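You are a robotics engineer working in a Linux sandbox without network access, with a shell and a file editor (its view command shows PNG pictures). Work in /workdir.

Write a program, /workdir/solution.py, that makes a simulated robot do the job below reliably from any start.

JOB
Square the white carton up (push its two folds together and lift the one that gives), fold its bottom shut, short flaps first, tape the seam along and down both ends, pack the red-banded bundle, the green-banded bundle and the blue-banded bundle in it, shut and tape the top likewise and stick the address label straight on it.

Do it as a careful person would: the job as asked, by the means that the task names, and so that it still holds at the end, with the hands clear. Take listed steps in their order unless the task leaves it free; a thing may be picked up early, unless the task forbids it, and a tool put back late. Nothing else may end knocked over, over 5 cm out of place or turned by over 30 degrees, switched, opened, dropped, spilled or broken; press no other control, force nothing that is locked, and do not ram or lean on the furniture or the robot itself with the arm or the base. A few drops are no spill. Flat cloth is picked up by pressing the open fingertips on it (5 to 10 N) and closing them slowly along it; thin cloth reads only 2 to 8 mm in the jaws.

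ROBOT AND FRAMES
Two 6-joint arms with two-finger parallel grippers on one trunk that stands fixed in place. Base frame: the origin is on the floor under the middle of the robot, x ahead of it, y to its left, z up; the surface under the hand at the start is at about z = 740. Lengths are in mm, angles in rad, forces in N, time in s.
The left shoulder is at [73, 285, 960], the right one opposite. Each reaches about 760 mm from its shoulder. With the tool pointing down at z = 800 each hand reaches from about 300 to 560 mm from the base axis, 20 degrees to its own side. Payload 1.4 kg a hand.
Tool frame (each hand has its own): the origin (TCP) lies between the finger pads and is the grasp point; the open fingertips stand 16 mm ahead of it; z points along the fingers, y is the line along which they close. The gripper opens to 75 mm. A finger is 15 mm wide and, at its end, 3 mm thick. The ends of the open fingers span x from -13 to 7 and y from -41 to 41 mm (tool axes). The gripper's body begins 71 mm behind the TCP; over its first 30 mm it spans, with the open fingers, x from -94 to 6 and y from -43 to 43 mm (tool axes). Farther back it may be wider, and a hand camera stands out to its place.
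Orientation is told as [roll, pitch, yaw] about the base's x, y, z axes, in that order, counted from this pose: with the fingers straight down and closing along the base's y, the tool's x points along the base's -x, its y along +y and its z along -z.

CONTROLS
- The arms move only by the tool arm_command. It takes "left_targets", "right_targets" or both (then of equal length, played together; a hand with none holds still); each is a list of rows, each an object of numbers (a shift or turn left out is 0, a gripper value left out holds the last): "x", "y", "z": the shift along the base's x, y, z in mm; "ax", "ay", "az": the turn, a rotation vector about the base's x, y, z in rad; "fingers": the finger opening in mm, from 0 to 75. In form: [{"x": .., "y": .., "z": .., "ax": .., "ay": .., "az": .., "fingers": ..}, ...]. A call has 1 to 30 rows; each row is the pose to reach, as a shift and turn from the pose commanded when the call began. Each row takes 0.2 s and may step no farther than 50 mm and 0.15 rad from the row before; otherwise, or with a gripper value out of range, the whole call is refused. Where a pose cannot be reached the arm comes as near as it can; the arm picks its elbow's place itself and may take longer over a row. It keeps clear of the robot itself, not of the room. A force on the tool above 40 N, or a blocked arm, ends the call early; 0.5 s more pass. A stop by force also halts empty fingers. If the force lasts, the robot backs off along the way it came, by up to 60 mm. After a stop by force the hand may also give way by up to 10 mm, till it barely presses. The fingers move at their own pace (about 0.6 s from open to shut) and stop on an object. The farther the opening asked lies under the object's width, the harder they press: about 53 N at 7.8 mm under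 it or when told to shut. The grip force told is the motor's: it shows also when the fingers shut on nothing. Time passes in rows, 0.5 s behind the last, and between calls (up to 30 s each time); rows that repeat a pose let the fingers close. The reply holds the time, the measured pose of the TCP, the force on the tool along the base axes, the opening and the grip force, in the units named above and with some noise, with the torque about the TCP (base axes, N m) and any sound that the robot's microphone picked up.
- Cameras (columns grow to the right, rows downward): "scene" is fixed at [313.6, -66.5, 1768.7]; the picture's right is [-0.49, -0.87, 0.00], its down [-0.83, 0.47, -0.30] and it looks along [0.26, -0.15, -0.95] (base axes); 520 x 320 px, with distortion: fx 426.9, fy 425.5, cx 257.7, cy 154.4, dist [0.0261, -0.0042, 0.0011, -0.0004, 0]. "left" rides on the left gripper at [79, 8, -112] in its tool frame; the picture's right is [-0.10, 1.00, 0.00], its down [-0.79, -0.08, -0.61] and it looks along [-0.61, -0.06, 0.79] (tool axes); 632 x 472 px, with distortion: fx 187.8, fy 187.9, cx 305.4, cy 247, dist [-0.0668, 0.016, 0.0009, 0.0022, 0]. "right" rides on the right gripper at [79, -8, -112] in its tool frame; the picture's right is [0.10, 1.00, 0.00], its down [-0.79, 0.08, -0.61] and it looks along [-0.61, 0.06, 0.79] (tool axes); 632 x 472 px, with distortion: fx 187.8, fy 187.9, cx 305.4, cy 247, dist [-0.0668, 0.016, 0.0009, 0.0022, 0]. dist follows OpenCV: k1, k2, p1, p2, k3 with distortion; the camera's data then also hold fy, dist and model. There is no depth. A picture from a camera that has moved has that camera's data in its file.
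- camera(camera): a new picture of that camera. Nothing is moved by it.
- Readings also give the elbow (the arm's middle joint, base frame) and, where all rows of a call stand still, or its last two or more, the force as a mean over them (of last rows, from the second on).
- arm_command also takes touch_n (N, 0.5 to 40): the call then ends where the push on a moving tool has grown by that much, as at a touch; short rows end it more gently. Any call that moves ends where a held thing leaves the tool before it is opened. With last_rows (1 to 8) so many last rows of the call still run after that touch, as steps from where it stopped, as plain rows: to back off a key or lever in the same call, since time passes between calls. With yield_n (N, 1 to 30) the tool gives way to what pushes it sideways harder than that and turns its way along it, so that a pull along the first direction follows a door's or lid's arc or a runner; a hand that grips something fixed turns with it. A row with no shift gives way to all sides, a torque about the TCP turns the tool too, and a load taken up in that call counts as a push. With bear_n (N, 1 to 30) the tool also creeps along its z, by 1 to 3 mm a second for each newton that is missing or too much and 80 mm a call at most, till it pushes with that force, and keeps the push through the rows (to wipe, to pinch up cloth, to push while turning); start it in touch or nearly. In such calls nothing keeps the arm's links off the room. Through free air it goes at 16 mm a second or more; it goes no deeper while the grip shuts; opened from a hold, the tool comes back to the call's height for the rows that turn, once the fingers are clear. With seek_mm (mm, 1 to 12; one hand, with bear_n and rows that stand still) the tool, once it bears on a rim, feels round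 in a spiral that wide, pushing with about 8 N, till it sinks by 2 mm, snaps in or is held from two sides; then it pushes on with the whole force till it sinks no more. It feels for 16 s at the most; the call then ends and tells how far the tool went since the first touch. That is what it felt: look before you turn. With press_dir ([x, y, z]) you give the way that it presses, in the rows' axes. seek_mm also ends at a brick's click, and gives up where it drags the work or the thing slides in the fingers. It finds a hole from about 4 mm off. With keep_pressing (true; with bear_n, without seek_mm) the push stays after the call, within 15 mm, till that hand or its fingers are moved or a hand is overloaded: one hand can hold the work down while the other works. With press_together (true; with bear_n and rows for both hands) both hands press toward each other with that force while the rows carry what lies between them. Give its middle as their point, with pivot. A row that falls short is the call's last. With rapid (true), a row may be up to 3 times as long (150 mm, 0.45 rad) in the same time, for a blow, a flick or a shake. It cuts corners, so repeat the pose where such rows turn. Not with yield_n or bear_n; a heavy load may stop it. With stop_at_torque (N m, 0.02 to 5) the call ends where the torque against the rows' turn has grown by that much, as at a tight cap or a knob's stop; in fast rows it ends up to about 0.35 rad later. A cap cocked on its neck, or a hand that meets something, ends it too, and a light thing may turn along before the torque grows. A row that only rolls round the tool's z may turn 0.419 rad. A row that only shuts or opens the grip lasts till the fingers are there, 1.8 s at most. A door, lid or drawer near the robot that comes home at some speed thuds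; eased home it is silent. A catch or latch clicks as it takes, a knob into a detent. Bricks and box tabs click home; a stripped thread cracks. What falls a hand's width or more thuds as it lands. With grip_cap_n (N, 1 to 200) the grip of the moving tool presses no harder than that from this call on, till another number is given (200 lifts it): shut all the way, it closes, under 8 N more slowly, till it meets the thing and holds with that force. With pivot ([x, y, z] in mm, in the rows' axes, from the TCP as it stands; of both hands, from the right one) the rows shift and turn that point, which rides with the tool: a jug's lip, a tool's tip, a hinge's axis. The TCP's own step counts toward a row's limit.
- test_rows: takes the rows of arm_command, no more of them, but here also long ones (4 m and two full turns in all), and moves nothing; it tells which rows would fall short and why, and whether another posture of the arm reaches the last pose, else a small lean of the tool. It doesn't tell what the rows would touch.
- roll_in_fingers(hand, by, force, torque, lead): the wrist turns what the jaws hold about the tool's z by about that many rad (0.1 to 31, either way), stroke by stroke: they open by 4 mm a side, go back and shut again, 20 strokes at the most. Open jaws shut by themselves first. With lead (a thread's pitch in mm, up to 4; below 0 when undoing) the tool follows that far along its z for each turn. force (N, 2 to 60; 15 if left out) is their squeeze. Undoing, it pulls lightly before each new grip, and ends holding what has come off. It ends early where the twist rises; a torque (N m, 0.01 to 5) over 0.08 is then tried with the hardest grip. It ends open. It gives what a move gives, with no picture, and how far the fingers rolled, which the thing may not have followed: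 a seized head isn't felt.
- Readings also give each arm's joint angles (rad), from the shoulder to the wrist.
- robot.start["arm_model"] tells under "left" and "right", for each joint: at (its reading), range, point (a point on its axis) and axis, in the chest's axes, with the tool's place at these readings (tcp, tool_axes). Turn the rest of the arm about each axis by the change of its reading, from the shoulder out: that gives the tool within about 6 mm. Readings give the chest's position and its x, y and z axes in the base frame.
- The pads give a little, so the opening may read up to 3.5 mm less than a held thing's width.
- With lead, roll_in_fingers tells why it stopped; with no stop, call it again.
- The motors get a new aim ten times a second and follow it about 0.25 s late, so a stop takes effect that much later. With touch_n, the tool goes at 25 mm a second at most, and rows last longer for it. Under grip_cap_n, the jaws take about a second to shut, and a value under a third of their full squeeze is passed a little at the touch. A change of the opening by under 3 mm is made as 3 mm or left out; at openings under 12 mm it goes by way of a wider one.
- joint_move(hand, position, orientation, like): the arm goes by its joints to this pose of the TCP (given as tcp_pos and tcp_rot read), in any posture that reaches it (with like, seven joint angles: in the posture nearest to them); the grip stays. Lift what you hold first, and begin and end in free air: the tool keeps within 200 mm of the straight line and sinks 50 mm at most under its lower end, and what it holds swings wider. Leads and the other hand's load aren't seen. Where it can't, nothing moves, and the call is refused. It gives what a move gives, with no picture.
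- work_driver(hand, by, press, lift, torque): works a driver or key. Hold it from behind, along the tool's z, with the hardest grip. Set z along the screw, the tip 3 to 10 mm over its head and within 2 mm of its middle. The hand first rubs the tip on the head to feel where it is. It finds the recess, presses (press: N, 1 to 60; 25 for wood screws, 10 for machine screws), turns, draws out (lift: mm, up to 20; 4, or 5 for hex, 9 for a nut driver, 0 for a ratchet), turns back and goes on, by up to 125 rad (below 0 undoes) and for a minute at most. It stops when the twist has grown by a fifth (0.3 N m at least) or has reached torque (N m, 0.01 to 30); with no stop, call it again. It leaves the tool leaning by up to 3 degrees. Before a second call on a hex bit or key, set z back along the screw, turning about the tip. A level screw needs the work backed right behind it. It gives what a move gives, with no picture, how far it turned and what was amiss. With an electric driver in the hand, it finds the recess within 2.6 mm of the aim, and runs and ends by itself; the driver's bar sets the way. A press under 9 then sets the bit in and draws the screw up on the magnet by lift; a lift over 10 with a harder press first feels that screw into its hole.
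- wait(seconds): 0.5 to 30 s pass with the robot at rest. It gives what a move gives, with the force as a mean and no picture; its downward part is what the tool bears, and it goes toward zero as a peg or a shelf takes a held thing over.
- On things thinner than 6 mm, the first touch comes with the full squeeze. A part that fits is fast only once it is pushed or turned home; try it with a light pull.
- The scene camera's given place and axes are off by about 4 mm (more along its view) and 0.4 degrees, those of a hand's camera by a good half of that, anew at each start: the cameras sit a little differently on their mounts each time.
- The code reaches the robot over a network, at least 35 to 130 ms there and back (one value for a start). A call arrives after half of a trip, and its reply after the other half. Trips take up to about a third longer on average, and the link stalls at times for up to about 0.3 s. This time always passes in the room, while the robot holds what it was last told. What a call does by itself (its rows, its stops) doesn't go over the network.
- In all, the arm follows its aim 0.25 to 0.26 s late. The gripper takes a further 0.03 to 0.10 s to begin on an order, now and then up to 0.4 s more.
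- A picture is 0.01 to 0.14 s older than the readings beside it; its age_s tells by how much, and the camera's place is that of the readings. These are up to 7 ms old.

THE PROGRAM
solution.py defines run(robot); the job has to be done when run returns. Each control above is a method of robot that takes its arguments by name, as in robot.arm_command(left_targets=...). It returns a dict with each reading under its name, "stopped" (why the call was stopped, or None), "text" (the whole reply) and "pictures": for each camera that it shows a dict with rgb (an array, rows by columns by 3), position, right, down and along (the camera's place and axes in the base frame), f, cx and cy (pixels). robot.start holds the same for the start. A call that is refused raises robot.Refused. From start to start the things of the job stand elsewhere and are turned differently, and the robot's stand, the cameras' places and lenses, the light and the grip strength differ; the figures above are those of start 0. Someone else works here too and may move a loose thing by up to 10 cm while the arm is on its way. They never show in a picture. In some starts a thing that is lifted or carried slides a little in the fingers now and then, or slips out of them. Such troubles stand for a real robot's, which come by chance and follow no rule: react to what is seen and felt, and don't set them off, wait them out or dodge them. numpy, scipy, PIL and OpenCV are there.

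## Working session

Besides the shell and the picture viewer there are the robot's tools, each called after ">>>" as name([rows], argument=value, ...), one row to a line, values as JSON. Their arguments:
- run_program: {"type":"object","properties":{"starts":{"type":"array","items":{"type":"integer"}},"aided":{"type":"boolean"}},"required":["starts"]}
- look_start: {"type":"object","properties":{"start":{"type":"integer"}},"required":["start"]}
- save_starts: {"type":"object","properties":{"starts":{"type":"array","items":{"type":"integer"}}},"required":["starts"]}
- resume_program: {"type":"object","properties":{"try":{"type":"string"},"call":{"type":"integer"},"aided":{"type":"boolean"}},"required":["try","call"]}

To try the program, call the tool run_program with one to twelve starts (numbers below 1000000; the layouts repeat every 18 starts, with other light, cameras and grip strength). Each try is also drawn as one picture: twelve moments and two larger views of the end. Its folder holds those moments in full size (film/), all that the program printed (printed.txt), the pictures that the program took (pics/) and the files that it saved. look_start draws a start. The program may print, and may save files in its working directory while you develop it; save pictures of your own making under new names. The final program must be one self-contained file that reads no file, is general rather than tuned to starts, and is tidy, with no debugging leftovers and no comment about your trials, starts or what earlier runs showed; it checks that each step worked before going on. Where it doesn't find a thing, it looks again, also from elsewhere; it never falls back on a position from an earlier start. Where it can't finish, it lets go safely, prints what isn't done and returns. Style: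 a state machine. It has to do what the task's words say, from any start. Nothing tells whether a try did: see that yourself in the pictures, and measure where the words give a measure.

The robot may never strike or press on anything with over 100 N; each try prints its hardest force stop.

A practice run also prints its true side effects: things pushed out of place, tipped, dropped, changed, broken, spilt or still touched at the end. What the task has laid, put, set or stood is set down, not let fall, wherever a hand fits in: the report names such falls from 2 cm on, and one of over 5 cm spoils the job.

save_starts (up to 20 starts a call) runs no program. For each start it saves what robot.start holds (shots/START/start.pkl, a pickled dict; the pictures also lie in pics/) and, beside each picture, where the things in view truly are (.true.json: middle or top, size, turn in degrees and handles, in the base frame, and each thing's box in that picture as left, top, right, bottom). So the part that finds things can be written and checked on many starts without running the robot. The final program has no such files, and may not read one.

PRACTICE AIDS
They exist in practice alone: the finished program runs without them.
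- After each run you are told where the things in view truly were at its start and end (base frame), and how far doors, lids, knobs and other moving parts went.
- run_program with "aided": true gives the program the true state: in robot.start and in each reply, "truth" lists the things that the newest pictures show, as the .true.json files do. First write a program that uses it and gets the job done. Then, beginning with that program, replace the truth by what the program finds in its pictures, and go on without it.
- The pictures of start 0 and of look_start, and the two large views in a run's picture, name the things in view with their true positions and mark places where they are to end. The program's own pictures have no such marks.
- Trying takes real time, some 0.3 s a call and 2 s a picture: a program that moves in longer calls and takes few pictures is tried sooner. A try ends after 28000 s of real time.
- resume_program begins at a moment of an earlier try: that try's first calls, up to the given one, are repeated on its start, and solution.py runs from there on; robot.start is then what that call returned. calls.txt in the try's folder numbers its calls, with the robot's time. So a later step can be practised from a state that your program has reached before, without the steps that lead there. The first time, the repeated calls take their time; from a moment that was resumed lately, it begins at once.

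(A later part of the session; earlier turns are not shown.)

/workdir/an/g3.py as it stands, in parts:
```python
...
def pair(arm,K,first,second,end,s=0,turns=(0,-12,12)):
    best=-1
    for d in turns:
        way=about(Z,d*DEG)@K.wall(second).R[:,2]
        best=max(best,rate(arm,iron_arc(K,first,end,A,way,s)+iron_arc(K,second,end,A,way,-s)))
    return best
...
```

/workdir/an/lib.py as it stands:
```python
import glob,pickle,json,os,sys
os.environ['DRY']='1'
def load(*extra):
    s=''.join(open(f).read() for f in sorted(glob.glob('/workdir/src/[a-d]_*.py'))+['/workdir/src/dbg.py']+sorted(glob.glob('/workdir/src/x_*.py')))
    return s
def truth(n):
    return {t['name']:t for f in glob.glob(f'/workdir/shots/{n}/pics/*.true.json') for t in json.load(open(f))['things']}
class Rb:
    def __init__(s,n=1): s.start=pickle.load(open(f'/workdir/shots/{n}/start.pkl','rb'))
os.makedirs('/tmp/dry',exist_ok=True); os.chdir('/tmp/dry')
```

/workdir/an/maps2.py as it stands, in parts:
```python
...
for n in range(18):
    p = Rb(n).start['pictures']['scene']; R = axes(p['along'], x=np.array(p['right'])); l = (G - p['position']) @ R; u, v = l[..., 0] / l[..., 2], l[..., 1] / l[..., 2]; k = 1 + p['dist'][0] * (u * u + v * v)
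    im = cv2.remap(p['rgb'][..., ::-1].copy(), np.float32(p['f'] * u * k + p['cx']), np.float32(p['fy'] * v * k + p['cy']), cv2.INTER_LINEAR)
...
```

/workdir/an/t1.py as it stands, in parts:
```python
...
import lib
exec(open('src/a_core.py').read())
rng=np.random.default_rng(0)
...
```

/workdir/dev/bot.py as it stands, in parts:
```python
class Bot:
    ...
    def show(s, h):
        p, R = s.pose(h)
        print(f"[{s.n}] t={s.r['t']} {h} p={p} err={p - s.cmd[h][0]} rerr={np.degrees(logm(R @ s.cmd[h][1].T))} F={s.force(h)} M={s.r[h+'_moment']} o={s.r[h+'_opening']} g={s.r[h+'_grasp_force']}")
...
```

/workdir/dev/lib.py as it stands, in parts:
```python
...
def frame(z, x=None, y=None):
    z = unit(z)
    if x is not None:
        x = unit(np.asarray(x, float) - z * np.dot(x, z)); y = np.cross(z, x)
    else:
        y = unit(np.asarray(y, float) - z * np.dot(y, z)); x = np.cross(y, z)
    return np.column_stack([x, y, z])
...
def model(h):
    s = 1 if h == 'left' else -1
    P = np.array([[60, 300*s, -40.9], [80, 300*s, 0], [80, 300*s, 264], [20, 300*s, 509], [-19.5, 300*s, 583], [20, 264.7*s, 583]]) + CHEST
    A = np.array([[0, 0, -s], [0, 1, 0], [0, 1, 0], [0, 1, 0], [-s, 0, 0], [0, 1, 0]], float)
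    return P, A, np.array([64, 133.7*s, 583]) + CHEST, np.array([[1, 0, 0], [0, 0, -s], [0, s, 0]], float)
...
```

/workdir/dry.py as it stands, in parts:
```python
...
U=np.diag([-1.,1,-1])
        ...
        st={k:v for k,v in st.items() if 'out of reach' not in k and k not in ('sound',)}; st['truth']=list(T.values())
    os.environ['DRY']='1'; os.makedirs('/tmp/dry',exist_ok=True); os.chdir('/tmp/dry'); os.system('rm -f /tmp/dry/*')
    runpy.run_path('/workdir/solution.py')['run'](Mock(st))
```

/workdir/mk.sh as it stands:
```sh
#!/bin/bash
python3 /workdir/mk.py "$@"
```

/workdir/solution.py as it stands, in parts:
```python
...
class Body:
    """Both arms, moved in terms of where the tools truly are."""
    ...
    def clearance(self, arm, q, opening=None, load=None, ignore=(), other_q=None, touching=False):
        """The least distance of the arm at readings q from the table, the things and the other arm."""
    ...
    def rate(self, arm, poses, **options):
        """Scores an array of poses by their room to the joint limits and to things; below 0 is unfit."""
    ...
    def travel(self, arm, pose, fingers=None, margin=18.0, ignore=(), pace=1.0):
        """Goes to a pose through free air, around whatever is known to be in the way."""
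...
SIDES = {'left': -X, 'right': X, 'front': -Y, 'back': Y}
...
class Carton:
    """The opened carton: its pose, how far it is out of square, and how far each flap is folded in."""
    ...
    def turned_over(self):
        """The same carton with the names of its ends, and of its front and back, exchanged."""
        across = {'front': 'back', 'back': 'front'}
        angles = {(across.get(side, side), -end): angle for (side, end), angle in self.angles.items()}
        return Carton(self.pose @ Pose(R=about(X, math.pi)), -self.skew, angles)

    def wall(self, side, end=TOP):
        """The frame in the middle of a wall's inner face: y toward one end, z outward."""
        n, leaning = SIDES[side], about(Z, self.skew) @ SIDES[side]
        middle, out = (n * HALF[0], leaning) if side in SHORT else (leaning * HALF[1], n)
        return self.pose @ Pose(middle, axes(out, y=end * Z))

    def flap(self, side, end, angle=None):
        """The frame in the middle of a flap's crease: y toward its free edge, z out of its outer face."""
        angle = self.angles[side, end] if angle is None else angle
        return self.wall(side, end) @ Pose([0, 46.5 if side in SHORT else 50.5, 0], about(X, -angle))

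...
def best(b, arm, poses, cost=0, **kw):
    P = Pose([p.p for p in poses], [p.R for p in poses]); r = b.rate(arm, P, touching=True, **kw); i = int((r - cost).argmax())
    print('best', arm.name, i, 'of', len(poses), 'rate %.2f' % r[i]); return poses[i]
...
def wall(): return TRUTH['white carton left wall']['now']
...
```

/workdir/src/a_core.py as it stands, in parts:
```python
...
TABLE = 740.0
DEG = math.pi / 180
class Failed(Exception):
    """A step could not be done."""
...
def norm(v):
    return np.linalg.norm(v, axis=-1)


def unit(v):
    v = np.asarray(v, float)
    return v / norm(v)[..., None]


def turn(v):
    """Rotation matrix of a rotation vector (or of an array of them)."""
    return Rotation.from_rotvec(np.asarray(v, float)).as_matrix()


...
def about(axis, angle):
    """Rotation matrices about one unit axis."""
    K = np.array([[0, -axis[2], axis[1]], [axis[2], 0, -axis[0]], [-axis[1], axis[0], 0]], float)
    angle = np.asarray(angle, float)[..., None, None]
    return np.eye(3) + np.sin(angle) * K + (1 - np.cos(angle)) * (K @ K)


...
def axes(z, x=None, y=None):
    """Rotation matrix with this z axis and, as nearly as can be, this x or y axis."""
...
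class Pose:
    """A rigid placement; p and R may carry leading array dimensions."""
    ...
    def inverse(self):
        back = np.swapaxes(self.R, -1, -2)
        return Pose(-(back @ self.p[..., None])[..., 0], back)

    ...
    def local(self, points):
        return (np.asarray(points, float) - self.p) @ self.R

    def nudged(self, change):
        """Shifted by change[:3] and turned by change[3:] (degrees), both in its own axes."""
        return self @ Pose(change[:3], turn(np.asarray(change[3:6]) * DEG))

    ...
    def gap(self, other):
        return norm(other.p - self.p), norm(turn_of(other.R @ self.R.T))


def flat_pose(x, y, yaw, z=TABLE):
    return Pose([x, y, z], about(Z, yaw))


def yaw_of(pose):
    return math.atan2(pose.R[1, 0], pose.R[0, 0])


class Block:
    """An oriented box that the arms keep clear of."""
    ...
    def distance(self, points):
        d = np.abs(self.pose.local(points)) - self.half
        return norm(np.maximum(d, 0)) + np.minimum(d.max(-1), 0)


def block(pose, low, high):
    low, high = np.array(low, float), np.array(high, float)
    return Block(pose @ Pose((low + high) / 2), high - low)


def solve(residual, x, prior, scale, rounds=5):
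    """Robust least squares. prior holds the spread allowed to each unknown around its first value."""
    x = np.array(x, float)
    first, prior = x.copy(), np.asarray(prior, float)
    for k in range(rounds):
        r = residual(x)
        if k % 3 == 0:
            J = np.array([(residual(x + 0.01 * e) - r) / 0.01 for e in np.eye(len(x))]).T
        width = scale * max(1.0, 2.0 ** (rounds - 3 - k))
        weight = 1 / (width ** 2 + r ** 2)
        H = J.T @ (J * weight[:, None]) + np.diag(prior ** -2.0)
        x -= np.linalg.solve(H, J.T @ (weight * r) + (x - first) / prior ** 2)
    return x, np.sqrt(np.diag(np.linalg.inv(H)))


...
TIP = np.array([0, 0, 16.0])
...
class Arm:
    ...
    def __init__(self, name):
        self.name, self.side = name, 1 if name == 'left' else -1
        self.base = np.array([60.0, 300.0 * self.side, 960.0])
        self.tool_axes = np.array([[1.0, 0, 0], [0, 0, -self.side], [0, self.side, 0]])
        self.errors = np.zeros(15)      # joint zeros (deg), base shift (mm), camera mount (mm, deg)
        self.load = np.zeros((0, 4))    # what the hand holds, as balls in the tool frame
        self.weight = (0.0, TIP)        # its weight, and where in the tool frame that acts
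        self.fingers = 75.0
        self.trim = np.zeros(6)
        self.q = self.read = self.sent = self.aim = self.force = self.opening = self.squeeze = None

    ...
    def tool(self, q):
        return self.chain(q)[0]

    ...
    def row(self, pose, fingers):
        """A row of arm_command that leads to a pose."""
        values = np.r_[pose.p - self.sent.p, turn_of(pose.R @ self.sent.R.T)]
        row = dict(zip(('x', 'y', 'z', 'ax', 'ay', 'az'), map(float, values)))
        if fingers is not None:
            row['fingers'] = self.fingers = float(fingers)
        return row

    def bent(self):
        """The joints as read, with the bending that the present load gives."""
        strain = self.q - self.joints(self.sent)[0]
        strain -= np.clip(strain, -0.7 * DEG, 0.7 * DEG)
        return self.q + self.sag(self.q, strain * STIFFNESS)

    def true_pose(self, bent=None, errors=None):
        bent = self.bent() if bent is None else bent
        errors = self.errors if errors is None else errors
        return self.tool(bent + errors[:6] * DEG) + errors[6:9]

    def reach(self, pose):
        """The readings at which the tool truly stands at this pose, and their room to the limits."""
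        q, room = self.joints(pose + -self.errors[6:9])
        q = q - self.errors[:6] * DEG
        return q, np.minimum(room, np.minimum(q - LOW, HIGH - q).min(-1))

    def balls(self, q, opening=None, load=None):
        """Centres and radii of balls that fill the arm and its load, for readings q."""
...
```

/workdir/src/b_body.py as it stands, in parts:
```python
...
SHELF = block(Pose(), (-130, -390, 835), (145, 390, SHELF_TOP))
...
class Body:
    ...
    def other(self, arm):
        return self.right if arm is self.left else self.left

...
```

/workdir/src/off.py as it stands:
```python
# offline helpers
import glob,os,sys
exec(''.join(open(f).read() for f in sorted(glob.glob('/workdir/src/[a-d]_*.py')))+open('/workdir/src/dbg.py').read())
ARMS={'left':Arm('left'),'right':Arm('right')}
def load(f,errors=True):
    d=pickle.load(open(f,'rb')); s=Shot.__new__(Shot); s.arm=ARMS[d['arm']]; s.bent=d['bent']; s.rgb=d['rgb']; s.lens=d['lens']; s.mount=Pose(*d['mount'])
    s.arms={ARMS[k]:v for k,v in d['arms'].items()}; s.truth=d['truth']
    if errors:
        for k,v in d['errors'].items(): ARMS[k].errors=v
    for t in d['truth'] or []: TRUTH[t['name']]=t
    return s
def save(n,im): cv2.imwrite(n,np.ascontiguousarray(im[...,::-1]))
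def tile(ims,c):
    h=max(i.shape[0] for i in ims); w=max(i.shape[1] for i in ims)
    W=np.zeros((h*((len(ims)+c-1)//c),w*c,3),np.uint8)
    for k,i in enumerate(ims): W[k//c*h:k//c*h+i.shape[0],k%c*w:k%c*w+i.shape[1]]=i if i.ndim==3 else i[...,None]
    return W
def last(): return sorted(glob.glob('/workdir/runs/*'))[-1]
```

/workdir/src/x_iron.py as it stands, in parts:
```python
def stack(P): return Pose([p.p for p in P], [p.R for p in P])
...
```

```bash
cd /workdir && python3 - <<'E'
exec(open('/workdir/an/lib.py').read()); exec(load())
names=set()
for n in range(18):
    T=truth(n); names|=set(T); s=Rb(n).start
    def f(k): 
        t=T.get(k); return '-' if not t else '%4d %4d %4d'%(*t['centre'][:2],t['yaw'])
    print(n,'L',np.round(s['left_tcp_pos']),'R',np.round(s['right_tcp_pos']),'| leaf',f('carton leaflet'),'| gun',f('red tape gun'),'| lab',f('address label'))
print(names); print(truth(1)['carton leaflet'])
E
```

```text
0 L [274.  17. 956.] R [ 348. -400.  954.] | leaf  677 -596 -139 | gun  223 -677  -36 | lab  766 -201 -109
1 L [267.  64. 985.] R [ 333. -211.  979.] | leaf  647 -493 -129 | gun  199 -571  -15 | lab  763  -82 -155
2 L [274.  -6. 956.] R [ 303. -298.  955.] | leaf - | gun  200 -585  -48 | lab  667  -33 -127
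3 L [272. -16. 957.] R [ 296. -262. 1006.] | leaf  597 -544 -139 | gun - | lab  632 -172 -129
4 L [271. -30. 956.] R [ 246. -340. 1002.] | leaf - | gun  126 -586  -42 | lab  689 -204 -125
5 L [253. 473. 952.] R [ 398. -300.  951.] | leaf  606 -317 -119 | gun  110 -450  -22 | lab  679   99 -129
6 L [270.  32. 957.] R [ 349. -369.  955.] | leaf  505 -547 -135 | gun   30 -548  -35 | lab  590 -110 -135
7 L [308. 126. 955.] R [ 298. -151.  984.] | leaf - | gun  227 -513  -44 | lab  709 -129 -126
8 L [268.  36. 956.] R [ 304. -251.  955.] | leaf  509 -487 -126 | gun - | lab  660 -149 -109
9 L [ 261.   78. 1012.] R [ 346. -191.  954.] | leaf  576 -476 -135 | gun  146 -551  -23 | lab  735  -76 -134
10 L [274. -10. 956.] R [ 326. -270.  979.] | leaf - | gun  193 -615  -49 | lab  645 -217 -109
11 L [ 298.  152. 1020.] R [ 302. -143.  981.] | leaf - | gun - | lab  725 -115 -141
12 L [273.   3. 956.] R [ 280. -278.  955.] | leaf - | gun  193 -541  -36 | lab  741 -181 -140
13 L [273.  14. 956.] R [ 328. -353.  955.] | leaf  522 -499 -136 | gun - | lab  667 -176 -138
14 L [271.  38. 997.] R [ 301. -255.  955.] | leaf  505 -547 -135 | gun   30 -548  -35 | lab  590 -110 -135
15 L [272. -17. 956.] R [ 256. -299. 1031.] | leaf - | gun   66 -583  -35 | lab  626 -145 -135
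16 L [272.  28. 956.] R [ 291. -267.  955.] | leaf - | gun - | lab  680 -128 -164
17 L [274.  -7. 956.] R [ 308. -246. 1019.] | leaf - | gun - | lab  773 -175 -120
{'white carton left top flap', 'red tape gun', 'white carton front top flap', 'white carton left bottom flap', 'green-banded bundle', 'white carton back wall', 'white carton inside', 'white carton', 'white carton back top flap', 'label feeder', 'white carton right top flap', 'blue-banded bundle', 'carton leaflet', 'address label', 'white carton front bottom flap', 'white carton right wall', 'white carton back bottom flap', 'white carton right bottom flap', 'white carton left wall', 'red-banded bundle'}
{'name': 'carton leaflet', 'centre': [647.0, -493.0, 873.0], 'size': [420.0, 193.0, 265.0], 'yaw': -129.0, 'tilt': 0, 'foot_top_z': [740.0, 1005.0], 'box': [34, 276, 216, 431]}
```

```bash
cd /workdir && mkdir -p old && cp -r src old/src_077 && mkdir -p old/e && mv src/e[0-9]*.py src/off.py old/e/ && mkdir -p old/x && mv src/x_*.py old/x/ && python3 - <<'E'
import re
s=open('src/a_core.py').read()
s=s.replace('''    """Robust least squares. prior holds the spread allowed to each unknown around its first value."""
    x = np.array(x, float)
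    first, prior = x.copy(), np.asarray(prior, float)
''','''    """Robust least squares; prior holds each unknown's spread about zero. Gives them and their doubt."""
    x, prior = np.array(x, float), np.asarray(prior, float)
''').replace("(x - first) / prior ** 2","x / prior ** 2")
s=s.replace('''def flat_pose(x, y, yaw, z=TABLE):''','''def stack(poses):
    return Pose([pose.p for pose in poses], [pose.R for pose in poses])


def grid(*values):
    """Every combination of the values, one to a row."""
    return np.stack(np.meshgrid(*values, indexing='ij'), -1).reshape(-1, len(values)).astype(float)


def span(reach, step):
    """Values about a step apart, from -reach to reach."""
    return np.linspace(-reach, reach, 2 * round(reach / step) + 1)


def slid(pose, change):
    """A pose shifted along the base's x and y and turned about the upright (degrees); or an array of such."""
    change = np.asarray(change, float)
    return Pose(pose.p + change[..., :3] * [1, 1, 0], about(Z, change[..., 2] * DEG) @ pose.R)


def flat_pose(x, y, yaw, z=TABLE):''')
s=s.replace('''        return norm(np.maximum(d, 0)) + np.minimum(d.max(-1), 0)
''','''        return norm(np.maximum(d, 0)) + np.minimum(d.max(-1), 0)

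    def hides(self, eye, points):
        """Which of the points lie behind the block, seen from the eye."""
        origin, way = self.pose.local(eye), (points - eye) @ self.pose.R + 1e-9
        a, b = (-self.half - origin) / way, (self.half - origin) / way
        enter, leave = np.minimum(a, b).max(-1), np.maximum(a, b).min(-1)
        return (enter < leave) & (leave > 0) & (enter < 1 - 5 / norm(way))
''')
open('src/a_core.py','w').write(s)
E
cat > src/c_see.py <<'E'


# ---------------------------------------------------------------- seeing

def whiteness(rgb):
    return rgb.min(-1) / 80


def hues(rgb):
    """How much redder, and how much bluer, than green each pixel is."""
    logs = np.log(rgb + 10)
    return logs[..., 0] - logs[..., 1], logs[..., 2] - logs[..., 1]


def redness(rgb):
    red, blue = hues(rgb)
    return red + 0.35 * np.minimum(blue, 0)


def greenness(rgb):
    red, blue = hues(rgb)
    return -red - 1.5 * np.maximum(blue, 0)


def blueness(rgb):
    red, blue = hues(rgb)
    return blue - red


def warmth(rgb):
    return -blueness(rgb)


def mount_of(arm, picture):
    """The camera's pose in the tool frame."""
    return arm.read.inverse() @ Pose(picture['position'], axes(picture['along'], x=np.array(picture['right'])))


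class Shot:
    """A picture from a hand's camera, freed of its distortion, with the robot itself blanked out."""

    def __init__(self, body, arm, picture):
        self.arm, self.bent, self.mount, self.layers = arm, arm.bent(), mount_of(arm, picture), {}
        lens = np.array([[picture['f'], 0, picture['cx']], [0, picture['fy'], picture['cy']], [0, 0, 1]])
        self.lens = lens + [[0, 0, 24], [0, 0, 16], [0, 0, 0]]
        height, width = picture['rgb'].shape[:2]
        self.size = (width + 48, height + 32)
        u, v = cv2.initUndistortRectifyMap(lens, np.array(picture['dist'], float), None, self.lens, self.size,
                                           cv2.CV_32FC1)
        self.rgb = cv2.remap(picture['rgb'], u, v, cv2.INTER_CUBIC, borderMode=cv2.BORDER_REPLICATE)
        self.blank = (u < 2) | (u > width - 3) | (v < 2) | (v > height - 3) | self.robot_in_view(body)
        self.blank[[0, -1]] = self.blank[:, [0, -1]] = True

    def robot_in_view(self, body):
        camera = self.camera()
        rows, columns = (np.arange(1.5, n, 4) for n in self.size[::-1])
        rays = unit(grid(rows, columns, [1])[:, [1, 0, 2]] @ np.linalg.inv(self.lens).T)
        covered = np.zeros(len(rays), bool)
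        for arm in body.arms:
            centres, radii = arm.balls(arm.q, arm.opening)
            centres, radii = camera.local(centres), radii + (4 if arm is self.arm else 10)
            apart = norm(centres)
            far = apart > radii + 26
            covered |= (rays @ centres[far].T > np.sqrt(apart[far] ** 2 - radii[far] ** 2)).any(-1)
        return cv2.resize(covered.reshape(len(rows), -1).astype(np.uint8), self.size) > 0

    def camera(self, errors=None):
        errors = self.arm.errors if errors is None else errors
        return (self.arm.true_pose(self.bent, errors) @ self.mount).nudged(errors[9:])

    def pixels(self, local):
        """Pixels of points in the camera's frame; those behind it come out far outside the picture."""
        depth = np.maximum(local[..., 2:], 1e-3)
        return local[..., :2] / depth * np.diag(self.lens)[:2] + self.lens[:2, 2]

    def layer(self, colour, blur):
        """A measure of colour at each pixel; NaN where the picture is blank."""
        if (colour, blur) not in self.layers:
            smooth = cv2.GaussianBlur(self.rgb.astype(np.float32), (0, 0), blur)
            self.layers[colour, blur] = np.where(self.blank, np.nan, colour(smooth))
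        return self.layers[colour, blur]

    def pick(self, colour, pixels, blur=1):
        u, v = (np.clip(pixels[..., k] + 0.5, 0, self.size[k] - 1).astype(np.int32) for k in (0, 1))
        return self.layer(colour, blur)[v, u]

    def colour_at(self, colour, points, blocks=()):
        """The colour at which points show; NaN where they are hidden."""
        camera = self.camera()
        values = self.pick(colour, self.pixels(camera.local(points)))
        for thing in (SHELF, *blocks):
            values[thing.hides(camera.p, points)] = np.nan
        return values

    def trace(self, outline, camera):
        """Where the points of an outline show, and the outward normals of their edges in the picture."""
        at, ahead, beside = (self.pixels(camera.local(outline.points + d)) for d in (0, outline.along, outline.out))
        normal = unit((ahead - at)[:, ::-1] * [1, -1] + 1e-9)
        return at, normal * np.sign(((beside - at) * normal).sum(-1))[:, None]

    def edges(self, outline, camera, radius, blocks=()):
        """Seeks the steepest fall of colour across an outline, within a radius in pixels.

        Gives the numbers of the points for which one is found, its pixels and normals, and how many were in view.
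        """
        at, normal = self.trace(outline, camera)
        shown = outline.faces(camera.p) & np.isfinite(self.pick(outline.colour, at, 0.6))
        for thing in (SHELF, *blocks):
            shown &= ~thing.hides(camera.p, outline.points)
        index, steps = np.flatnonzero(shown), span(radius + 0.75, 0.25)
        line = at[index, None] + steps[:, None] * normal[index, None]
        values = map_coordinates(self.layer(outline.colour, 0.6), [line[..., 1], line[..., 0]], order=1, cval=np.nan)
        fall, steps = np.nan_to_num(values[:, :-6] - values[:, 6:]), steps[3:-3]
        peak, top = fall.argmax(1), fall.max(1)
        weight = np.clip(fall - 0.7 * top[:, None], 0, None) * (np.abs(steps - steps[peak][:, None]) < 2)
        found = at[index] + ((weight * steps).sum(1) / (weight.sum(1) + 1e-9))[:, None] * normal[index]
        good = (top > 0.14) & (peak > 0) & (peak < len(steps) - 1)
        return index[good], found[good], normal[index[good]], len(index)


class Outline:
    """Points on the edges at which a colour falls off.

    Each comes with the way along its edge, the way out of its face, that face's normal, and the normal of
    a like face across the edge (or zero), which has to be turned away for the edge to show.
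    """

    def __init__(self, colour, rows):
        self.colour, self.rows = colour, np.reshape(rows, (-1, 5, 3))
        self.points, self.along, self.out, self.face, self.across = self.rows.transpose(1, 0, 2)

    def __add__(self, other):
        return Outline(self.colour, np.vstack([self.rows, other.rows]))

    def __getitem__(self, index):
        return Outline(self.colour, self.rows[index])

    def at(self, pose):
        rows = self.rows @ pose.R.T
        rows[:, 0] += pose.p
        return Outline(self.colour, rows)

    def faces(self, eye):
        """Which points are turned so that they show from an eye (or an array of eyes)."""
        return ((eye @ self.face.T > (self.points * self.face).sum(-1))
                & (eye @ self.across.T <= (self.points * self.across).sum(-1)))


def edge(a, b, out, face=Z, across=(0, 0, 0), spacing=5.0):
    """The rows of an outline for one straight edge."""
    a, b = np.array(a, float), np.array(b, float)
    count = max(1, round(norm(b - a) / spacing) - 1)
    return [(a + (b - a) * (k + 1) / (count + 1), unit(b - a), out, face, across) for k in range(count)]


def rectangle(low, high, z, spacing=5.0):
    """The rows of an outline for a level rectangle."""
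    (x0, y0), (x1, y1) = low, high
    return [row for a, b, out in (((x0, y0), (x1, y0), -Y), ((x1, y0), (x1, y1), X), ((x1, y1), (x0, y1), Y),
                                  ((x0, y1), (x0, y0), -X)) for row in edge((*a, z), (*b, z), out, spacing=spacing)]


def support(shots, outline, poses, gap):
    """How much the colour falls across an outline, from a gap inside to a gap outside, at each of the poses."""
    total = np.zeros(len(poses.p))
    pairs = np.vstack([outline.points - gap * outline.out, outline.points + gap * outline.out])
    for shot in shots:
        seen = shot.camera().inverse() @ poses
        blur = int(np.clip(0.6 * gap * shot.lens[0, 0] / np.median(norm(seen.p)), 1, 5))
        for part in np.array_split(np.arange(len(total)), len(total) * len(pairs) // 200000 + 1):
            inner, outer = np.split(shot.pick(outline.colour, shot.pixels(seen[part].at(pairs)), blur), 2, -1)
            shown = outline.faces(seen[part].inverse().p)
            total[part] += np.nansum(np.clip(inner - outer, -0.4, 0.7) * shown, -1)
    return total


def search(shots, outline, pose, reach, swing, step):
    """The pose with the most support for an outline, within a reach (x, y) and a swing (degrees) of a first one."""
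    per_mm = 1.3 / DEG / norm(outline.points[:, :2]).max()
    changes = grid(*(span(r, step) for r in np.broadcast_to(reach, 2)), span(swing, step * per_mm))
    thinned = outline[np.unique(np.linspace(0, len(outline.points) - 1, max(40, 2000000 // len(changes))).astype(int))]
    scores = support(shots, thinned, slid(pose, changes), 0.8 * step)
    while step > 2.5:
        step /= 2
        near = grid(*[(-step, 0, step)] * 3) * [1, 1, per_mm * (swing > 0)]
        changes = np.unique(np.round((changes[np.argsort(-scores)[:16], None] + near).reshape(-1, 3), 3), axis=0)
        scores = support(shots, outline, slid(pose, changes), max(step, 2.5))
    return slid(pose, changes[scores.argmax()])


def fit(shots, model, spread, blocks=(), radii=(5, 3, 2)):
    """Fits the unknowns of a model, which gives an outline for them, to the edges in pictures.

    Gives the unknowns, their doubt, and the part of the outline in view that lies on an edge.
    """
    x, cameras = np.zeros(len(spread)), [shot.camera() for shot in shots]
    for radius in radii:
        outline = model(x)
        marks = [shot.edges(outline, camera, radius, blocks) for shot, camera in zip(shots, cameras)]

        def misfit(unknowns):
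            points = model(unknowns).points
            return np.concatenate([((shot.pixels(camera.local(points[index])) - found) * normal).sum(-1)
                                   for shot, camera, (index, found, normal, _) in zip(shots, cameras, marks)])

        x, doubt = solve(misfit, x, spread, max(0.6, radius / 5), 4)
    return x, doubt, (np.abs(misfit(x)) < 1.3).sum() / max(sum(mark[3] for mark in marks), 20)


def locate(shots, outline, pose, reach, swing, step, blocks=()):
    """Seeks a rigid thing that keeps its height. Gives its pose and how much of it was found, 0 if too little."""
    pose = search(shots, outline, pose, reach, swing, step)
    x, doubt, part = fit(shots, lambda change: outline.at(slid(pose, change)), (8, 8, 6), blocks)
    return slid(pose, x), part * (doubt.max() < 2)


def sighting(shot, outline):
    """Lays an outline on a picture whose camera may be some degrees off; gives the edges found, or None."""
    camera = shot.camera()
    change = grid([0], [0], [0], span(7.2, 1.2), span(7.2, 1.2), span(5, 2.5))
    turned = Pose(camera.p, camera.R @ turn(change[:, 3:] * DEG))
    change = change[support([shot], outline[::2], camera @ turned.inverse(), 5).argmax()]
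    for radius in (8, 5, 3, 2):
        index, found, normal, shown = shot.edges(outline, camera.nudged(change), radius)
        if len(index) < max(40, 0.45 * shown):
            return None

        def misfit(x):
            return ((shot.pixels(camera.nudged(x).local(outline.points[index])) - found) * normal).sum(-1)

        change = solve(misfit, change, [15] * 3 + [4] * 3, max(0.4, radius / 6), 4)[0]
    return (shot, index, found, normal) if np.median(np.abs(misfit(change))) < 0.5 else None


def calibrate(sightings, outline, pose):
    """Finds the errors of the arms, and the pose of a thing on the table, from its outline in many pictures."""
    arms = list({shot.arm: None for shot, *_ in sightings})

    def misfit(x):
        points, parts = slid(pose, x[:3]).at(outline.points), []
        for shot, index, found, normal in sightings:
            camera = shot.camera(x[3:].reshape(-1, 15)[arms.index(shot.arm)])
            parts.append(((shot.pixels(camera.local(points[index[::2]])) - found[::2]) * normal[::2]).sum(-1))
        return np.concatenate(parts)

    spread = np.array([40, 40, 8] + ([1.5] * 6 + [6, 4, 2] + [2.5] * 3 + [0.2] * 3) * len(arms)) / 1.5
    x = solve(misfit, np.zeros(len(spread)), spread, 0.4, 9)[0]
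    for arm, errors in zip(arms, x[3:].reshape(-1, 15)):
        arm.errors = errors
    return slid(pose, x[:3]), np.median(np.abs(misfit(x)))
E
cat an/maps2.py | head -30; cat an/work2.py | head -30
```

```text
exec(open('/workdir/an/lib.py').read()); exec(load())
S = 0.3; x0, x1, y0, y1 = -50, 1000, -800, 400
gx, gy = np.meshgrid(np.arange(x1, x0, -1 / S), np.arange(y1, y0, -1 / S), indexing='ij'); G = np.stack([gx, gy, 740 + 0 * gx], -1)
def px(P): P = np.array(P, float); return np.int32(np.stack([(y1 - P[..., 1]) * S, (x1 - P[..., 0]) * S], -1))
ims = []
for n in range(18):
    p = Rb(n).start['pictures']['scene']; R = axes(p['along'], x=np.array(p['right'])); l = (G - p['position']) @ R; u, v = l[..., 0] / l[..., 2], l[..., 1] / l[..., 2]; k = 1 + p['dist'][0] * (u * u + v * v)
    im = cv2.remap(p['rgb'][..., ::-1].copy(), np.float32(p['f'] * u * k + p['cx']), np.float32(p['fy'] * v * k + p['cy']), cv2.INTER_LINEAR)
    T = truth(n); TRUTH.clear(); TRUTH.update(T)
    def rect(P, a, b, c): cv2.polylines(im, [px(P.at([[-a, -b, 0], [a, -b, 0], [a, b, 0], [-a, b, 0]]))], True, c, 1)
    for k, t in T.items():
        if 'size' in t and 'centre' in t: rect(flat_pose(*t['centre'][:2], t['yaw'] * DEG), t['size'][0] / 2, t['size'][1] / 2, (0, 255, 255))
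    t = T.get('white carton inside')
    try: C = true_flat(); rect(C, 185, 127, (0, 255, 0)); cv2.circle(im, tuple(px(C.at([-185, 0, 0]))), 3, (0, 255, 0), -1); print(n, np.round(C.p[:2]), round(yaw_of(C) / DEG), end='; ')
    except KeyError: print(n, 'no flat', t and (t['top'], t['yaw']), end='; ')
    rect(flat_pose(450, -130, 90 * DEG), 113, 78, (255, 0, 255)); rect(flat_pose(7, 0, 0), 138, 390, (255, 0, 0))
    for s in (1, -1): cv2.circle(im, tuple(px([60, 300 * s, 0])), int(560 * S), (255, 200, 0), 1)
    cv2.putText(im, str(n), (4, 16), 0, 0.6, (0, 0, 255), 2); ims.append(im)
for k in (0, 1): cv2.imwrite(f'/workdir/v/m{k}.png', np.vstack([np.hstack(ims[9 * k + i:9 * k + i + 3]) for i in (0, 3, 6)]))
exec(open('/workdir/an/lib.py').read()); exec(load())
b=Body(Rb(1)); L,R=b.left,b.right
R.fingers=22
def heel(spot,way,tilt=47):
    a=tilt*DEG; Rm=axes(way*math.sin(a)-Z*math.cos(a),x=Z); return Pose(spot-Rm@np.array([-13,0,16.]),Rm)
down=TURNS[TURNS[:,2,2]<-0.3]
def cr(arm,P,**k):
    q,room=arm.reach(P); return f'{room.min():5.2f}/{b.clearance(arm,q,**k).min():4.0f}'
def test(cx,cy,ty,top,gx,tilt):
    g=gun_grip(gx,tilt); load_=np.c_[g.local(GUN_BALLS[:,:3]),GUN_BALLS[:,3]]
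    t=np.array([math.cos(ty*DEG),math.sin(ty*DEG),0]); y=np.cross(Z,t); c=np.array([cx,cy,top])
    G=stack([gun_pose(c+s*t+h*Z,t,a)@g for s,h,a in [(-135,-45,85),(-125,14,85),(-30,12.5,70),(70,12.5,45),(113,13,18),(126,-45,18),(126,-45,34),(150,-45,34)]])
    q=R.reach(G)[0]; o=f'{cx,cy,ty,top,gx,tilt} start '+cr(R,G[:4],load=load_,ignore=('arm',))+' end '+cr(R,G[4:],load=load_,ignore=('arm',))
    R.load=load_
    for sg in (1,):
        o+=' bar '+cr(L,stack([bar_pose(c+85*t+h*Z+k*y,-t,sg) for h,k in ((85,75),(85,-75),(0,0))]),opening=75,other_q=q[2])
    best=(-99,)
    for s in (0,45,85):
        for k in (-55,0,55):
            P=Pose(c+s*t+k*y-down@TIP,down); ql,room=L.reach(P); ok=room>0.08
            if ok.any():
                m=np.min([b.clearance(L,ql[ok],opening=0,other_q=o_) for o_ in q[5:7]],0); best=max(best,(round(m.max()),s,k,str(np.round(down[ok][m.argmax()][:,2],1))))
    R.load=np.zeros((0,4))
    print(o,'press',*best,'heel',cr(R,stack([heel(c+s*t+h*Z,t,a) for s,h,a in ((-50,85,57),(60,0,47),(130,77,37))]),ignore=('arm',),opening=0))
for top in (847,920):
  for a in [(430,-150,90),(450,-130,95),(470,-150,95),(440,-110,90),(420,-110,85),(470,-110,100)]:
    for gx,tilt in ((-80,0),(-80,-12)): test(*a,top,gx,tilt)
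```

```bash
cd /workdir && python3 - <<'E'
s=open('src/c_see.py').read()
s=s.replace("np.median(norm(seen.p)), 1, 5))","np.median(norm(seen.at(pairs.mean(0)))), 1, 5))")
open('src/c_see.py','w').write(s)
s=open('src/a_core.py').read()
s=s.replace("        self.q = self.read = self.sent = self.aim = self.force = self.opening = self.squeeze = None",
"        self.q = self.read = self.sent = self.aim = self.force = self.opening = self.squeeze = self.mount = None")
open('src/a_core.py','w').write(s)
E
cat > src/e_things.py <<'E'


# ---------------------------------------------------------------- the other things

def flat_outline():
    """The upper faces of the flat carton's flaps; x runs from its left fold to the right, y to its top."""
    def corner(x, y):
        return x, y, 6.3 + 5.2 * min(x + 185, 150) / 150

    rows = []
    for side in (1, -1):
        for x0, x1, end in ((-183, -38, 123.5), (-32.4, 183, 127.2)):
            rows += edge(corner(x0, side * end), corner(x1, side * end), side * Y)
            rows += edge(corner(x0, side * 51), corner(x0, side * end), -X)
            rows += edge(corner(x1, side * 51), corner(x1, side * end), X)
    return Outline(whiteness, rows)


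FLAT = flat_outline()
E
cat > src/f_job.py <<'E'


# ---------------------------------------------------------------- the robot at its job

class Job(Body):
    """The robot, with what it knows of the things of its job."""

    def __init__(self, robot):
        super().__init__(robot)
        self.table = self.flat = self.carton = self.gun = self.label = None
        self.bundles = {}

    def rest(self, arm):
        """Draws an arm back over its own base."""
        pose = arm.tool([0.25 if arm is self.left else -0.55, -0.25, 1.45, 1.35, math.pi / 2, 0])
        if max(np.multiply(arm.aim.pose.gap(pose), (1, 100))) > 25:
            self.travel(arm, pose)

    def shot(self, arm):
        picture = self.note(self.robot.camera(camera=arm.name))['pictures'][arm.name]
        arm.mount = mount_of(arm, picture)
        return Shot(self, arm, picture)

    def in_view(self, arm, poses, points):
        """The part of some points that a hand's camera would see, for an array of tool poses."""
        cameras = poses @ arm.mount
        eyes = cameras.p[:, None]
        rays, length = unit(points - eyes), norm(points - eyes)
        local = rays @ cameras.R
        seen = (np.abs(local[..., :2]) < [1.45, 1.15] * local[..., 2:]).all(-1)
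        for one in self.arms:
            centres, radii = one.balls(one.reach(poses)[0] if one is arm else one.q)
            apart = norm(centres - eyes)[:, None]
            behind = rays @ np.swapaxes(centres - eyes, -1, -2) > np.sqrt(np.abs(apart ** 2 - (radii + 6) ** 2))
            seen &= ~(behind & (apart > radii + 26) & (apart < length[..., None] + radii)).any(-1)
        for thing in (SHELF, *self.things.values()):
            seen &= ~thing.hides(eyes, points)
        return seen.mean(-1)

    def viewpoints(self, arm, points, distances, heights=(0.55, 1.0), count=6000):
        """Free tool poses that look at some points from a range of distances and of heights (sines).

        Gives them with their fitness and the part of the points in view.
        """
        turns = Rotation.from_quat(self.random.normal(size=(count, 4))).as_matrix()
        sights = (turns @ unit([-0.15, 0, 1] + self.random.normal(0, (0.1, 0.25, 0), (count, 3)))[..., None])[..., 0]
        eyes = points.mean(0) - self.random.uniform(*distances, (count, 1)) * sights
        poses = Pose(eyes - turns @ arm.mount.p, turns)
        poses = poses[(heights[0] < -sights[:, 2]) & (-sights[:, 2] < heights[1]) & (arm.reach(poses)[1] > 0.1)]
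        fitness = self.rate(arm, poses)
        if not (fitness > 0.6).any():
            raise Failed(f'the {arm.name} arm finds no place to look from')
        return poses[fitness > 0.6], fitness[fitness > 0.6], self.in_view(arm, poses[fitness > 0.6], points)
E
cat > src/g_survey.py <<'E'


# ---------------------------------------------------------------- getting to know the place

def overview(job, headings):
    """Pictures of the table from high above."""
    arm, shots = job.right, []
    for heading in headings:
        job.travel(arm, arm.tool([heading, -0.1, 1.45, 1.45, math.pi / 2, 0]))
        shots.append(job.shot(arm))
    return shots


def find_flat(shots):
    """The flat carton's pose and the sightings of it, in pictures that are not yet calibrated."""
    guesses = [search([shot], FLAT, flat_pose(350, -250, 0), (320, 420), 90, 20) for shot in shots]
    guesses += [slid(guess, (0, 0, 180)) for guess in guesses]
    seen = [list(filter(None, (sighting(shot, FLAT.at(guess)) for shot in shots))) for guess in guesses]
    return max(zip(guesses, seen), key=lambda pair: sum(len(one[1]) for one in pair[1]))


def varied_views(job, arm, count):
    """Tool poses that show the flat carton from postures as unlike as can be, in a short order."""
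    poses, _, part = job.viewpoints(arm, job.flat.at(FLAT.points[::8]), (200, 430), (0.45, 1), 15000)
    q = arm.reach(poses)[0]
    q = q[(job.clearance(arm, q) > 45) & (part > min(0.6, 0.8 * part.max()))]
    chosen, order = [arm.q], [arm.q]
    while len(chosen) <= min(count, len(q)):
        chosen.append(q[np.min([norm((q - one) * [1.5, 1.5, 1.5, 1, 1, 0.6]) for one in chosen], 0).argmax()])
    chosen.pop(0)
    while chosen:
        order.append(chosen.pop(int(np.argmin([np.abs(one - order[-1]).max() for one in chosen]))))
    return [arm.true_pose(one) for one in order[1:]]


def study_arm(job, arm, sightings):
    """Learns an arm's errors by looking at the flat carton from many sides. Gives the pictures."""
    shots = []
    for pose in varied_views(job, arm, 10):
        job.travel(arm, pose, margin=30)
        shots.append(job.shot(arm))
        seen = sighting(shots[-1], FLAT.at(job.flat))
        if seen:
            sightings.append(seen)
            job.flat = calibrate(sightings, FLAT, job.flat)[0]
    return shots
E
cat > src/dbg.py <<'E'


import pickle, time, os, base64, zlib
np.set_printoptions(precision=2, suppress=True, linewidth=200)
TRUTH, BASE, STATE, DRY = {}, 0, None, 'DRY' in os.environ
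def keep(name, what):
    with open(name, 'ab') as f: pickle.dump(what, f)
_note = Body.note
def note(self, reply):
    self.reply = reply; self.calls = getattr(self, 'calls', BASE - 1) + 1
    keep('log.pkl', {k: v for k, v in reply.items() if k not in ('pictures', 'arm_model')})
    for t in reply.get('truth') or []: TRUTH[t['name']] = t
    if reply.get('stopped'): print("STOP", self.calls, reply['stopped'][:150])
    for k in reply:
        if 'out of reach' in k: print("SHORT", self.calls, k[:5], reply[k])
    if reply.get('sound') or 'sound' in reply.get('text', ''): print("SOUND", self.calls, [l for l in reply['text'].split('\n') if 'sound' in l])
    return _note(self, reply)
Body.note = note
def plain(o, top=False):
    if isinstance(o, Arm) and not top: return ('@arm', o.name)
    if isinstance(o, (Body, np.random.Generator, Shot)) and not top: return ('@body',)
    if callable(o): return ('@f', o.__name__)
    if type(o).__name__ in globals() and hasattr(o, '__dict__') and isinstance(globals()[type(o).__name__], type):
        return ('@', type(o).__name__, {k: plain(v) for k, v in o.__dict__.items() if k not in ('robot', 'reply', 'random', 'calls')})
    if isinstance(o, dict): return ('@d', [(plain(k), plain(v)) for k, v in o.items()])
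    if isinstance(o, list): return [plain(v) for v in o]
    if isinstance(o, tuple): return ('@t', [plain(v) for v in o])
    return o
def unplain(o, b):
    if isinstance(o, list): return [unplain(v, b) for v in o]
    if not isinstance(o, tuple): return o
    if o[0] == '@arm': return getattr(b, o[1])
    if o[0] == '@body': return None
    if o[0] == '@f': return globals()[o[1]]
    if o[0] == '@t': return tuple(unplain(v, b) for v in o[1])
    if o[0] == '@d': return {unplain(k, b): unplain(v, b) for k, v in o[1]}
    c = globals()[o[1]]; x = c.__new__(c); x.__dict__.update({k: unplain(v, b) for k, v in o[2].items()}); return x
def frozen(b): return dict(arms=[plain(a, True) for a in b.arms], job=plain(b, True), truth=dict(TRUTH))
def thaw(b, s):
    for a, d in zip(b.arms, s['arms']): a.__dict__.update(unplain(d, b).__dict__)
    b.__dict__.update(unplain(s['job'], b).__dict__); TRUTH.update({**s['truth'], **TRUTH})
def dump(b, tag=None): keep('state.pkl', (b.calls, tag, pickle.dumps(frozen(b))))
def restore(b):
    thaw(b, pickle.loads(zlib.decompress(base64.b64decode(STATE))))
    if DRY: b.robot.P = {a.name: (a.sent.p, a.sent.R) for a in b.arms}
_shot = Job.shot
def shot_(self, arm):
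    s = _shot(self, arm); s.call = self.calls; s.truth = {t['name']: t for t in self.reply.get('truth') or []}
    pic = {k: v for k, v in self.reply['pictures'][arm.name].items() if k != 'rgb'}
    keep('shots.pkl', (self.calls, arm.name, pic, frozen(self), s.truth)); return s
Job.shot = shot_
def true_flat(T=None):
    T = T or TRUTH; lw, bw = T['white carton left wall'], T['white carton back wall']
    x = unit((np.array(bw['pivot']) - lw['pivot']) * [1, 1, 0]); c = np.array(bw['pivot']) - 185.3 * x
    return flat_pose(c[0], c[1], math.atan2(x[1], x[0]))
def true_pose_of(name, T=None):
    t = (T or TRUTH)[name]; return flat_pose(*t['centre'][:2], t['yaw'] * DEG)
def off(A, B, turn_=360):
    return '(%.0f %.0f %.1f)' % (*(A.p - B.p)[:2], ((yaw_of(A) - yaw_of(B)) / DEG + turn_ / 2) % turn_ - turn_ / 2)
def why(b, arm, pose, **kw):
    q, room = arm.reach(pose); out = {'room': round(float(room), 2)}
    names = list(b.things) + ['arm']
    for n in names:
        c = float(b.clearance(arm, q, ignore=tuple(m for m in names if m != n), touching=True, **kw))
        base = float(b.clearance(arm, q, ignore=tuple(names), touching=True, **kw))
        if c < base - 1e-6 and c < 20: out[n] = round(c)
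    out['base'] = round(base); print('why', arm.name, out, np.round(q, 2))
def true_box(T):
    """The carton as the truth has it, upright, or None"""
    K = Carton(Pose()); A, B = [], []
    th = [t['now'] if 'back' not in n else 180 - t['now'] for U in (T, TRUTH) for n, t in U.items() if 'wall' in n and 'now' in t]
    if not th: return None
    K.skew = (90 - th[0]) * DEG
    for side in SIDES:
        ts = {'front': 'back', 'back': 'front'}.get(side, side); t = T.get(f'white carton {ts} wall')
        if t: A.append(K.wall(side).at([0, 0, 1.5])); B.append(t['centre'])
        for end, e in ((1, 'top'), (-1, 'bottom')):
            n = f'white carton {ts} {e} flap'; t = T.get(n) or TRUTH.get(n)
            if t: K.angles[side, end] = t['now'] * DEG
            if n in T: A.append(K.flap(side, end).at([0, 38.5, 1.5])); B.append(t['centre'])
    if len(A) < 3: return None
    A, B = np.array(A), np.array(B); R = Rotation.align_vectors(B - B.mean(0), A - A.mean(0))[0].as_matrix()
    K.pose = Pose(B.mean(0) - R @ A.mean(0), R); fit_ = np.abs(K.pose.at(A) - B).max()
    if R[2, 2] < -0.7: K = K.turned_over()
    K.fit = fit_; K.n = len(A); return K
def box_text(K):
    if K is None: return 'no box'
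    P = K.pose; fl = ' '.join(f"{s[0].upper()}{a / DEG:.0f}" for (s, e), a in K.angles.items() if e > 0) + ''.join(f" {s[0]}{a / DEG:.0f}" for (s, e), a in K.angles.items() if e < 0 and 3 < abs(a / DEG) < 86)
    return f"{np.round(P.p)} yaw {yaw_of(P) / DEG:.0f} {'' if P.R[2, 2] > 0.9995 else np.round(P.R[2], 2)} th {90 - K.skew / DEG:.0f} {fl}" + (f" fit {K.fit:.0f}" if getattr(K, 'fit', 0) > 4 else '')
def now(b): return {t['name']: t for t in b.reply.get('truth') or []}
def show_box(b, tag=''): print(f"[{b.calls}] {tag} {box_text(true_box(now(b)))}")
def brief(b, arm, F=None, point=TIP):
    F = F or Pose(); p = arm.true_pose()
    print(f"   {arm.name[0]} {np.round(F.local(p.at(point)))} off{np.round((p.at(point) - arm.aim.pose.at(point)) @ F.R)} F{np.round(-arm.force @ F.R)}")
E
cat > mk.py <<'E'
"""mk.py [eN.py|final] [RUN CALL]: builds solution.py, with the state of an earlier run at a call"""
import sys,glob,pickle,zlib,base64,py_compile,os
os.chdir('/workdir/src'); a=sys.argv[1:]
files=sorted(glob.glob('[a-w]_*.py'))
if a[0]!='final': files+=['dbg.py']+sorted(glob.glob('x_*.py'))+[a[0]]
s=''.join(open(f).read() for f in files)
if len(a)>1:
    d=sorted(glob.glob(f'/workdir/runs/{a[1]}*'))[-1]; n=int(a[2]); best=None; s+=f'\nBASE = {n}\n'
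    f=open(d+'/state.pkl','rb')
    while True:
        try: k,tag,v=pickle.load(f)
        except EOFError: break
        if k<=n: best=(k,tag,v)
    print('state of call',best[:2]); s+=f'STATE = {base64.b64encode(zlib.compress(best[2]))!r}\n'
open('../solution.py','w').write(s); py_compile.compile('../solution.py',doraise=True)
E
cat > an/lib.py <<'E'
import glob,pickle,json,os,sys
os.environ['DRY']='1'
def load():
    return ''.join(open(f).read() for f in sorted(glob.glob('/workdir/src/[a-w]_*.py'))+['/workdir/src/dbg.py'])
def truth(n):
    return {t['name']:t for f in glob.glob(f'/workdir/shots/{n}/pics/*.true.json') for t in json.load(open(f))['things']}
class Rb:
    def __init__(s,n=1): s.start=pickle.load(open(f'/workdir/shots/{n}/start.pkl','rb'))
def records(f):
    out=[]; f=open(f,'rb')
    while True:
        try: out.append(pickle.load(f))
        except EOFError: return out
def rundir(r): return sorted(glob.glob(f'/workdir/runs/{r}'+('' if '_' in r else '*')))[-1]
def stored(r, calls=None, last=True):
    """the job (as at the last picture loaded) and the shots of a run"""
    d=rundir(r); job=Job(Rb(1)); shots=[]
    for call,name,pic,fz,T in records(d+'/shots.pkl'):
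        if calls is not None and call not in calls: continue
        TRUTH.clear(); thaw(job,fz); pic['rgb']=cv2.imread(f'{d}/pics/{call:03d}_{name}.png')[...,::-1].copy()
        s=Shot(job,getattr(job,name),pic); s.call=call; s.truth=T; shots.append(s)
    return job,shots
def draw(s, *outlines, gamma=0.8, blocks=()):
    im=(255*(s.rgb/255.)**gamma).astype(np.uint8)[...,::-1].copy(); im[s.blank]=im[s.blank]*0.6+(40,0,40); c=s.camera()
    for o,col in zip(outlines,((0,255,0),(0,0,255),(255,0,0),(0,255,255),(255,0,255),(255,255,0))*3):
        ok=o.faces(c.p)
        for t in blocks: ok&=~t.hides(c.p,o.points)
        for p in s.pixels(c.local(o.points[ok])):
            if np.abs(p).max()<2000: im[min(max(int(p[1]+.5),0),im.shape[0]-1),min(max(int(p[0]+.5),0),im.shape[1]-1)]=col; cv2.circle(im,(int(p[0]+.5),int(p[1]+.5)),1,col,-1)
    im=im[::-1,::-1].copy(); cv2.putText(im,str(getattr(s,'call',''))+s.arm.name[0],(30,40),0,0.7,(0,255,255),2); return im
def sheet(ims,n=3,scale=0.75,name='a'):
    ims=[cv2.resize(i,None,fx=scale,fy=scale,interpolation=cv2.INTER_AREA if scale<1 else cv2.INTER_CUBIC) for i in ims]
    while len(ims)%n: ims.append(ims[0]*0)
    cv2.imwrite(f'/workdir/v/{name}.png',np.vstack([np.hstack(ims[i:i+n]) for i in range(0,len(ims),n)]))
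os.makedirs('/tmp/dry',exist_ok=True); os.chdir('/tmp/dry')
E
cat > src/e1.py <<'E'
def run(robot):
    job = Job(robot); t0 = time.time()
    job.things['wall'] = block(flat_pose(0, 0, math.pi / 4), (490, -2000, -800), (900, 2000, 2000))
    job.rest(job.left); shots = overview(job, (0.9, 0.3, -0.4, -1.2)); t1 = time.time()
    job.flat, sightings = find_flat(shots); print('flat', len(sightings), off(job.flat, true_flat()), round(time.time() - t1))
    if DRY: job.flat = true_flat()
    else: job.flat = calibrate(sightings, FLAT, job.flat)[0]
    t = TRUTH['carton leaflet']; job.things['leaflet'] = Block(Pose(t['centre'], about(Z, t['yaw'] * DEG)), t['size'])
    study_arm(job, job.right, sightings); job.rest(job.right); job.shot(job.right)
    print('cal', len(sightings), off(job.flat, true_flat()), job.right.errors.round(1), round(time.time() - t0)); print(' ' * 2500)
E
./mk.sh e1.py && timeout 500 python3 dry.py shots/1 2>&1 | tail -12 | cut -c1-200
```

```text
flat 0 (126 197 136.2) 1
cal 0 (0 0 0.0) [0. 0. 0. 0. 0. 0. 0. 0. 0. 0. 0. 0. 0. 0. 0.] 2
                                                                                                                                                                                                        
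```

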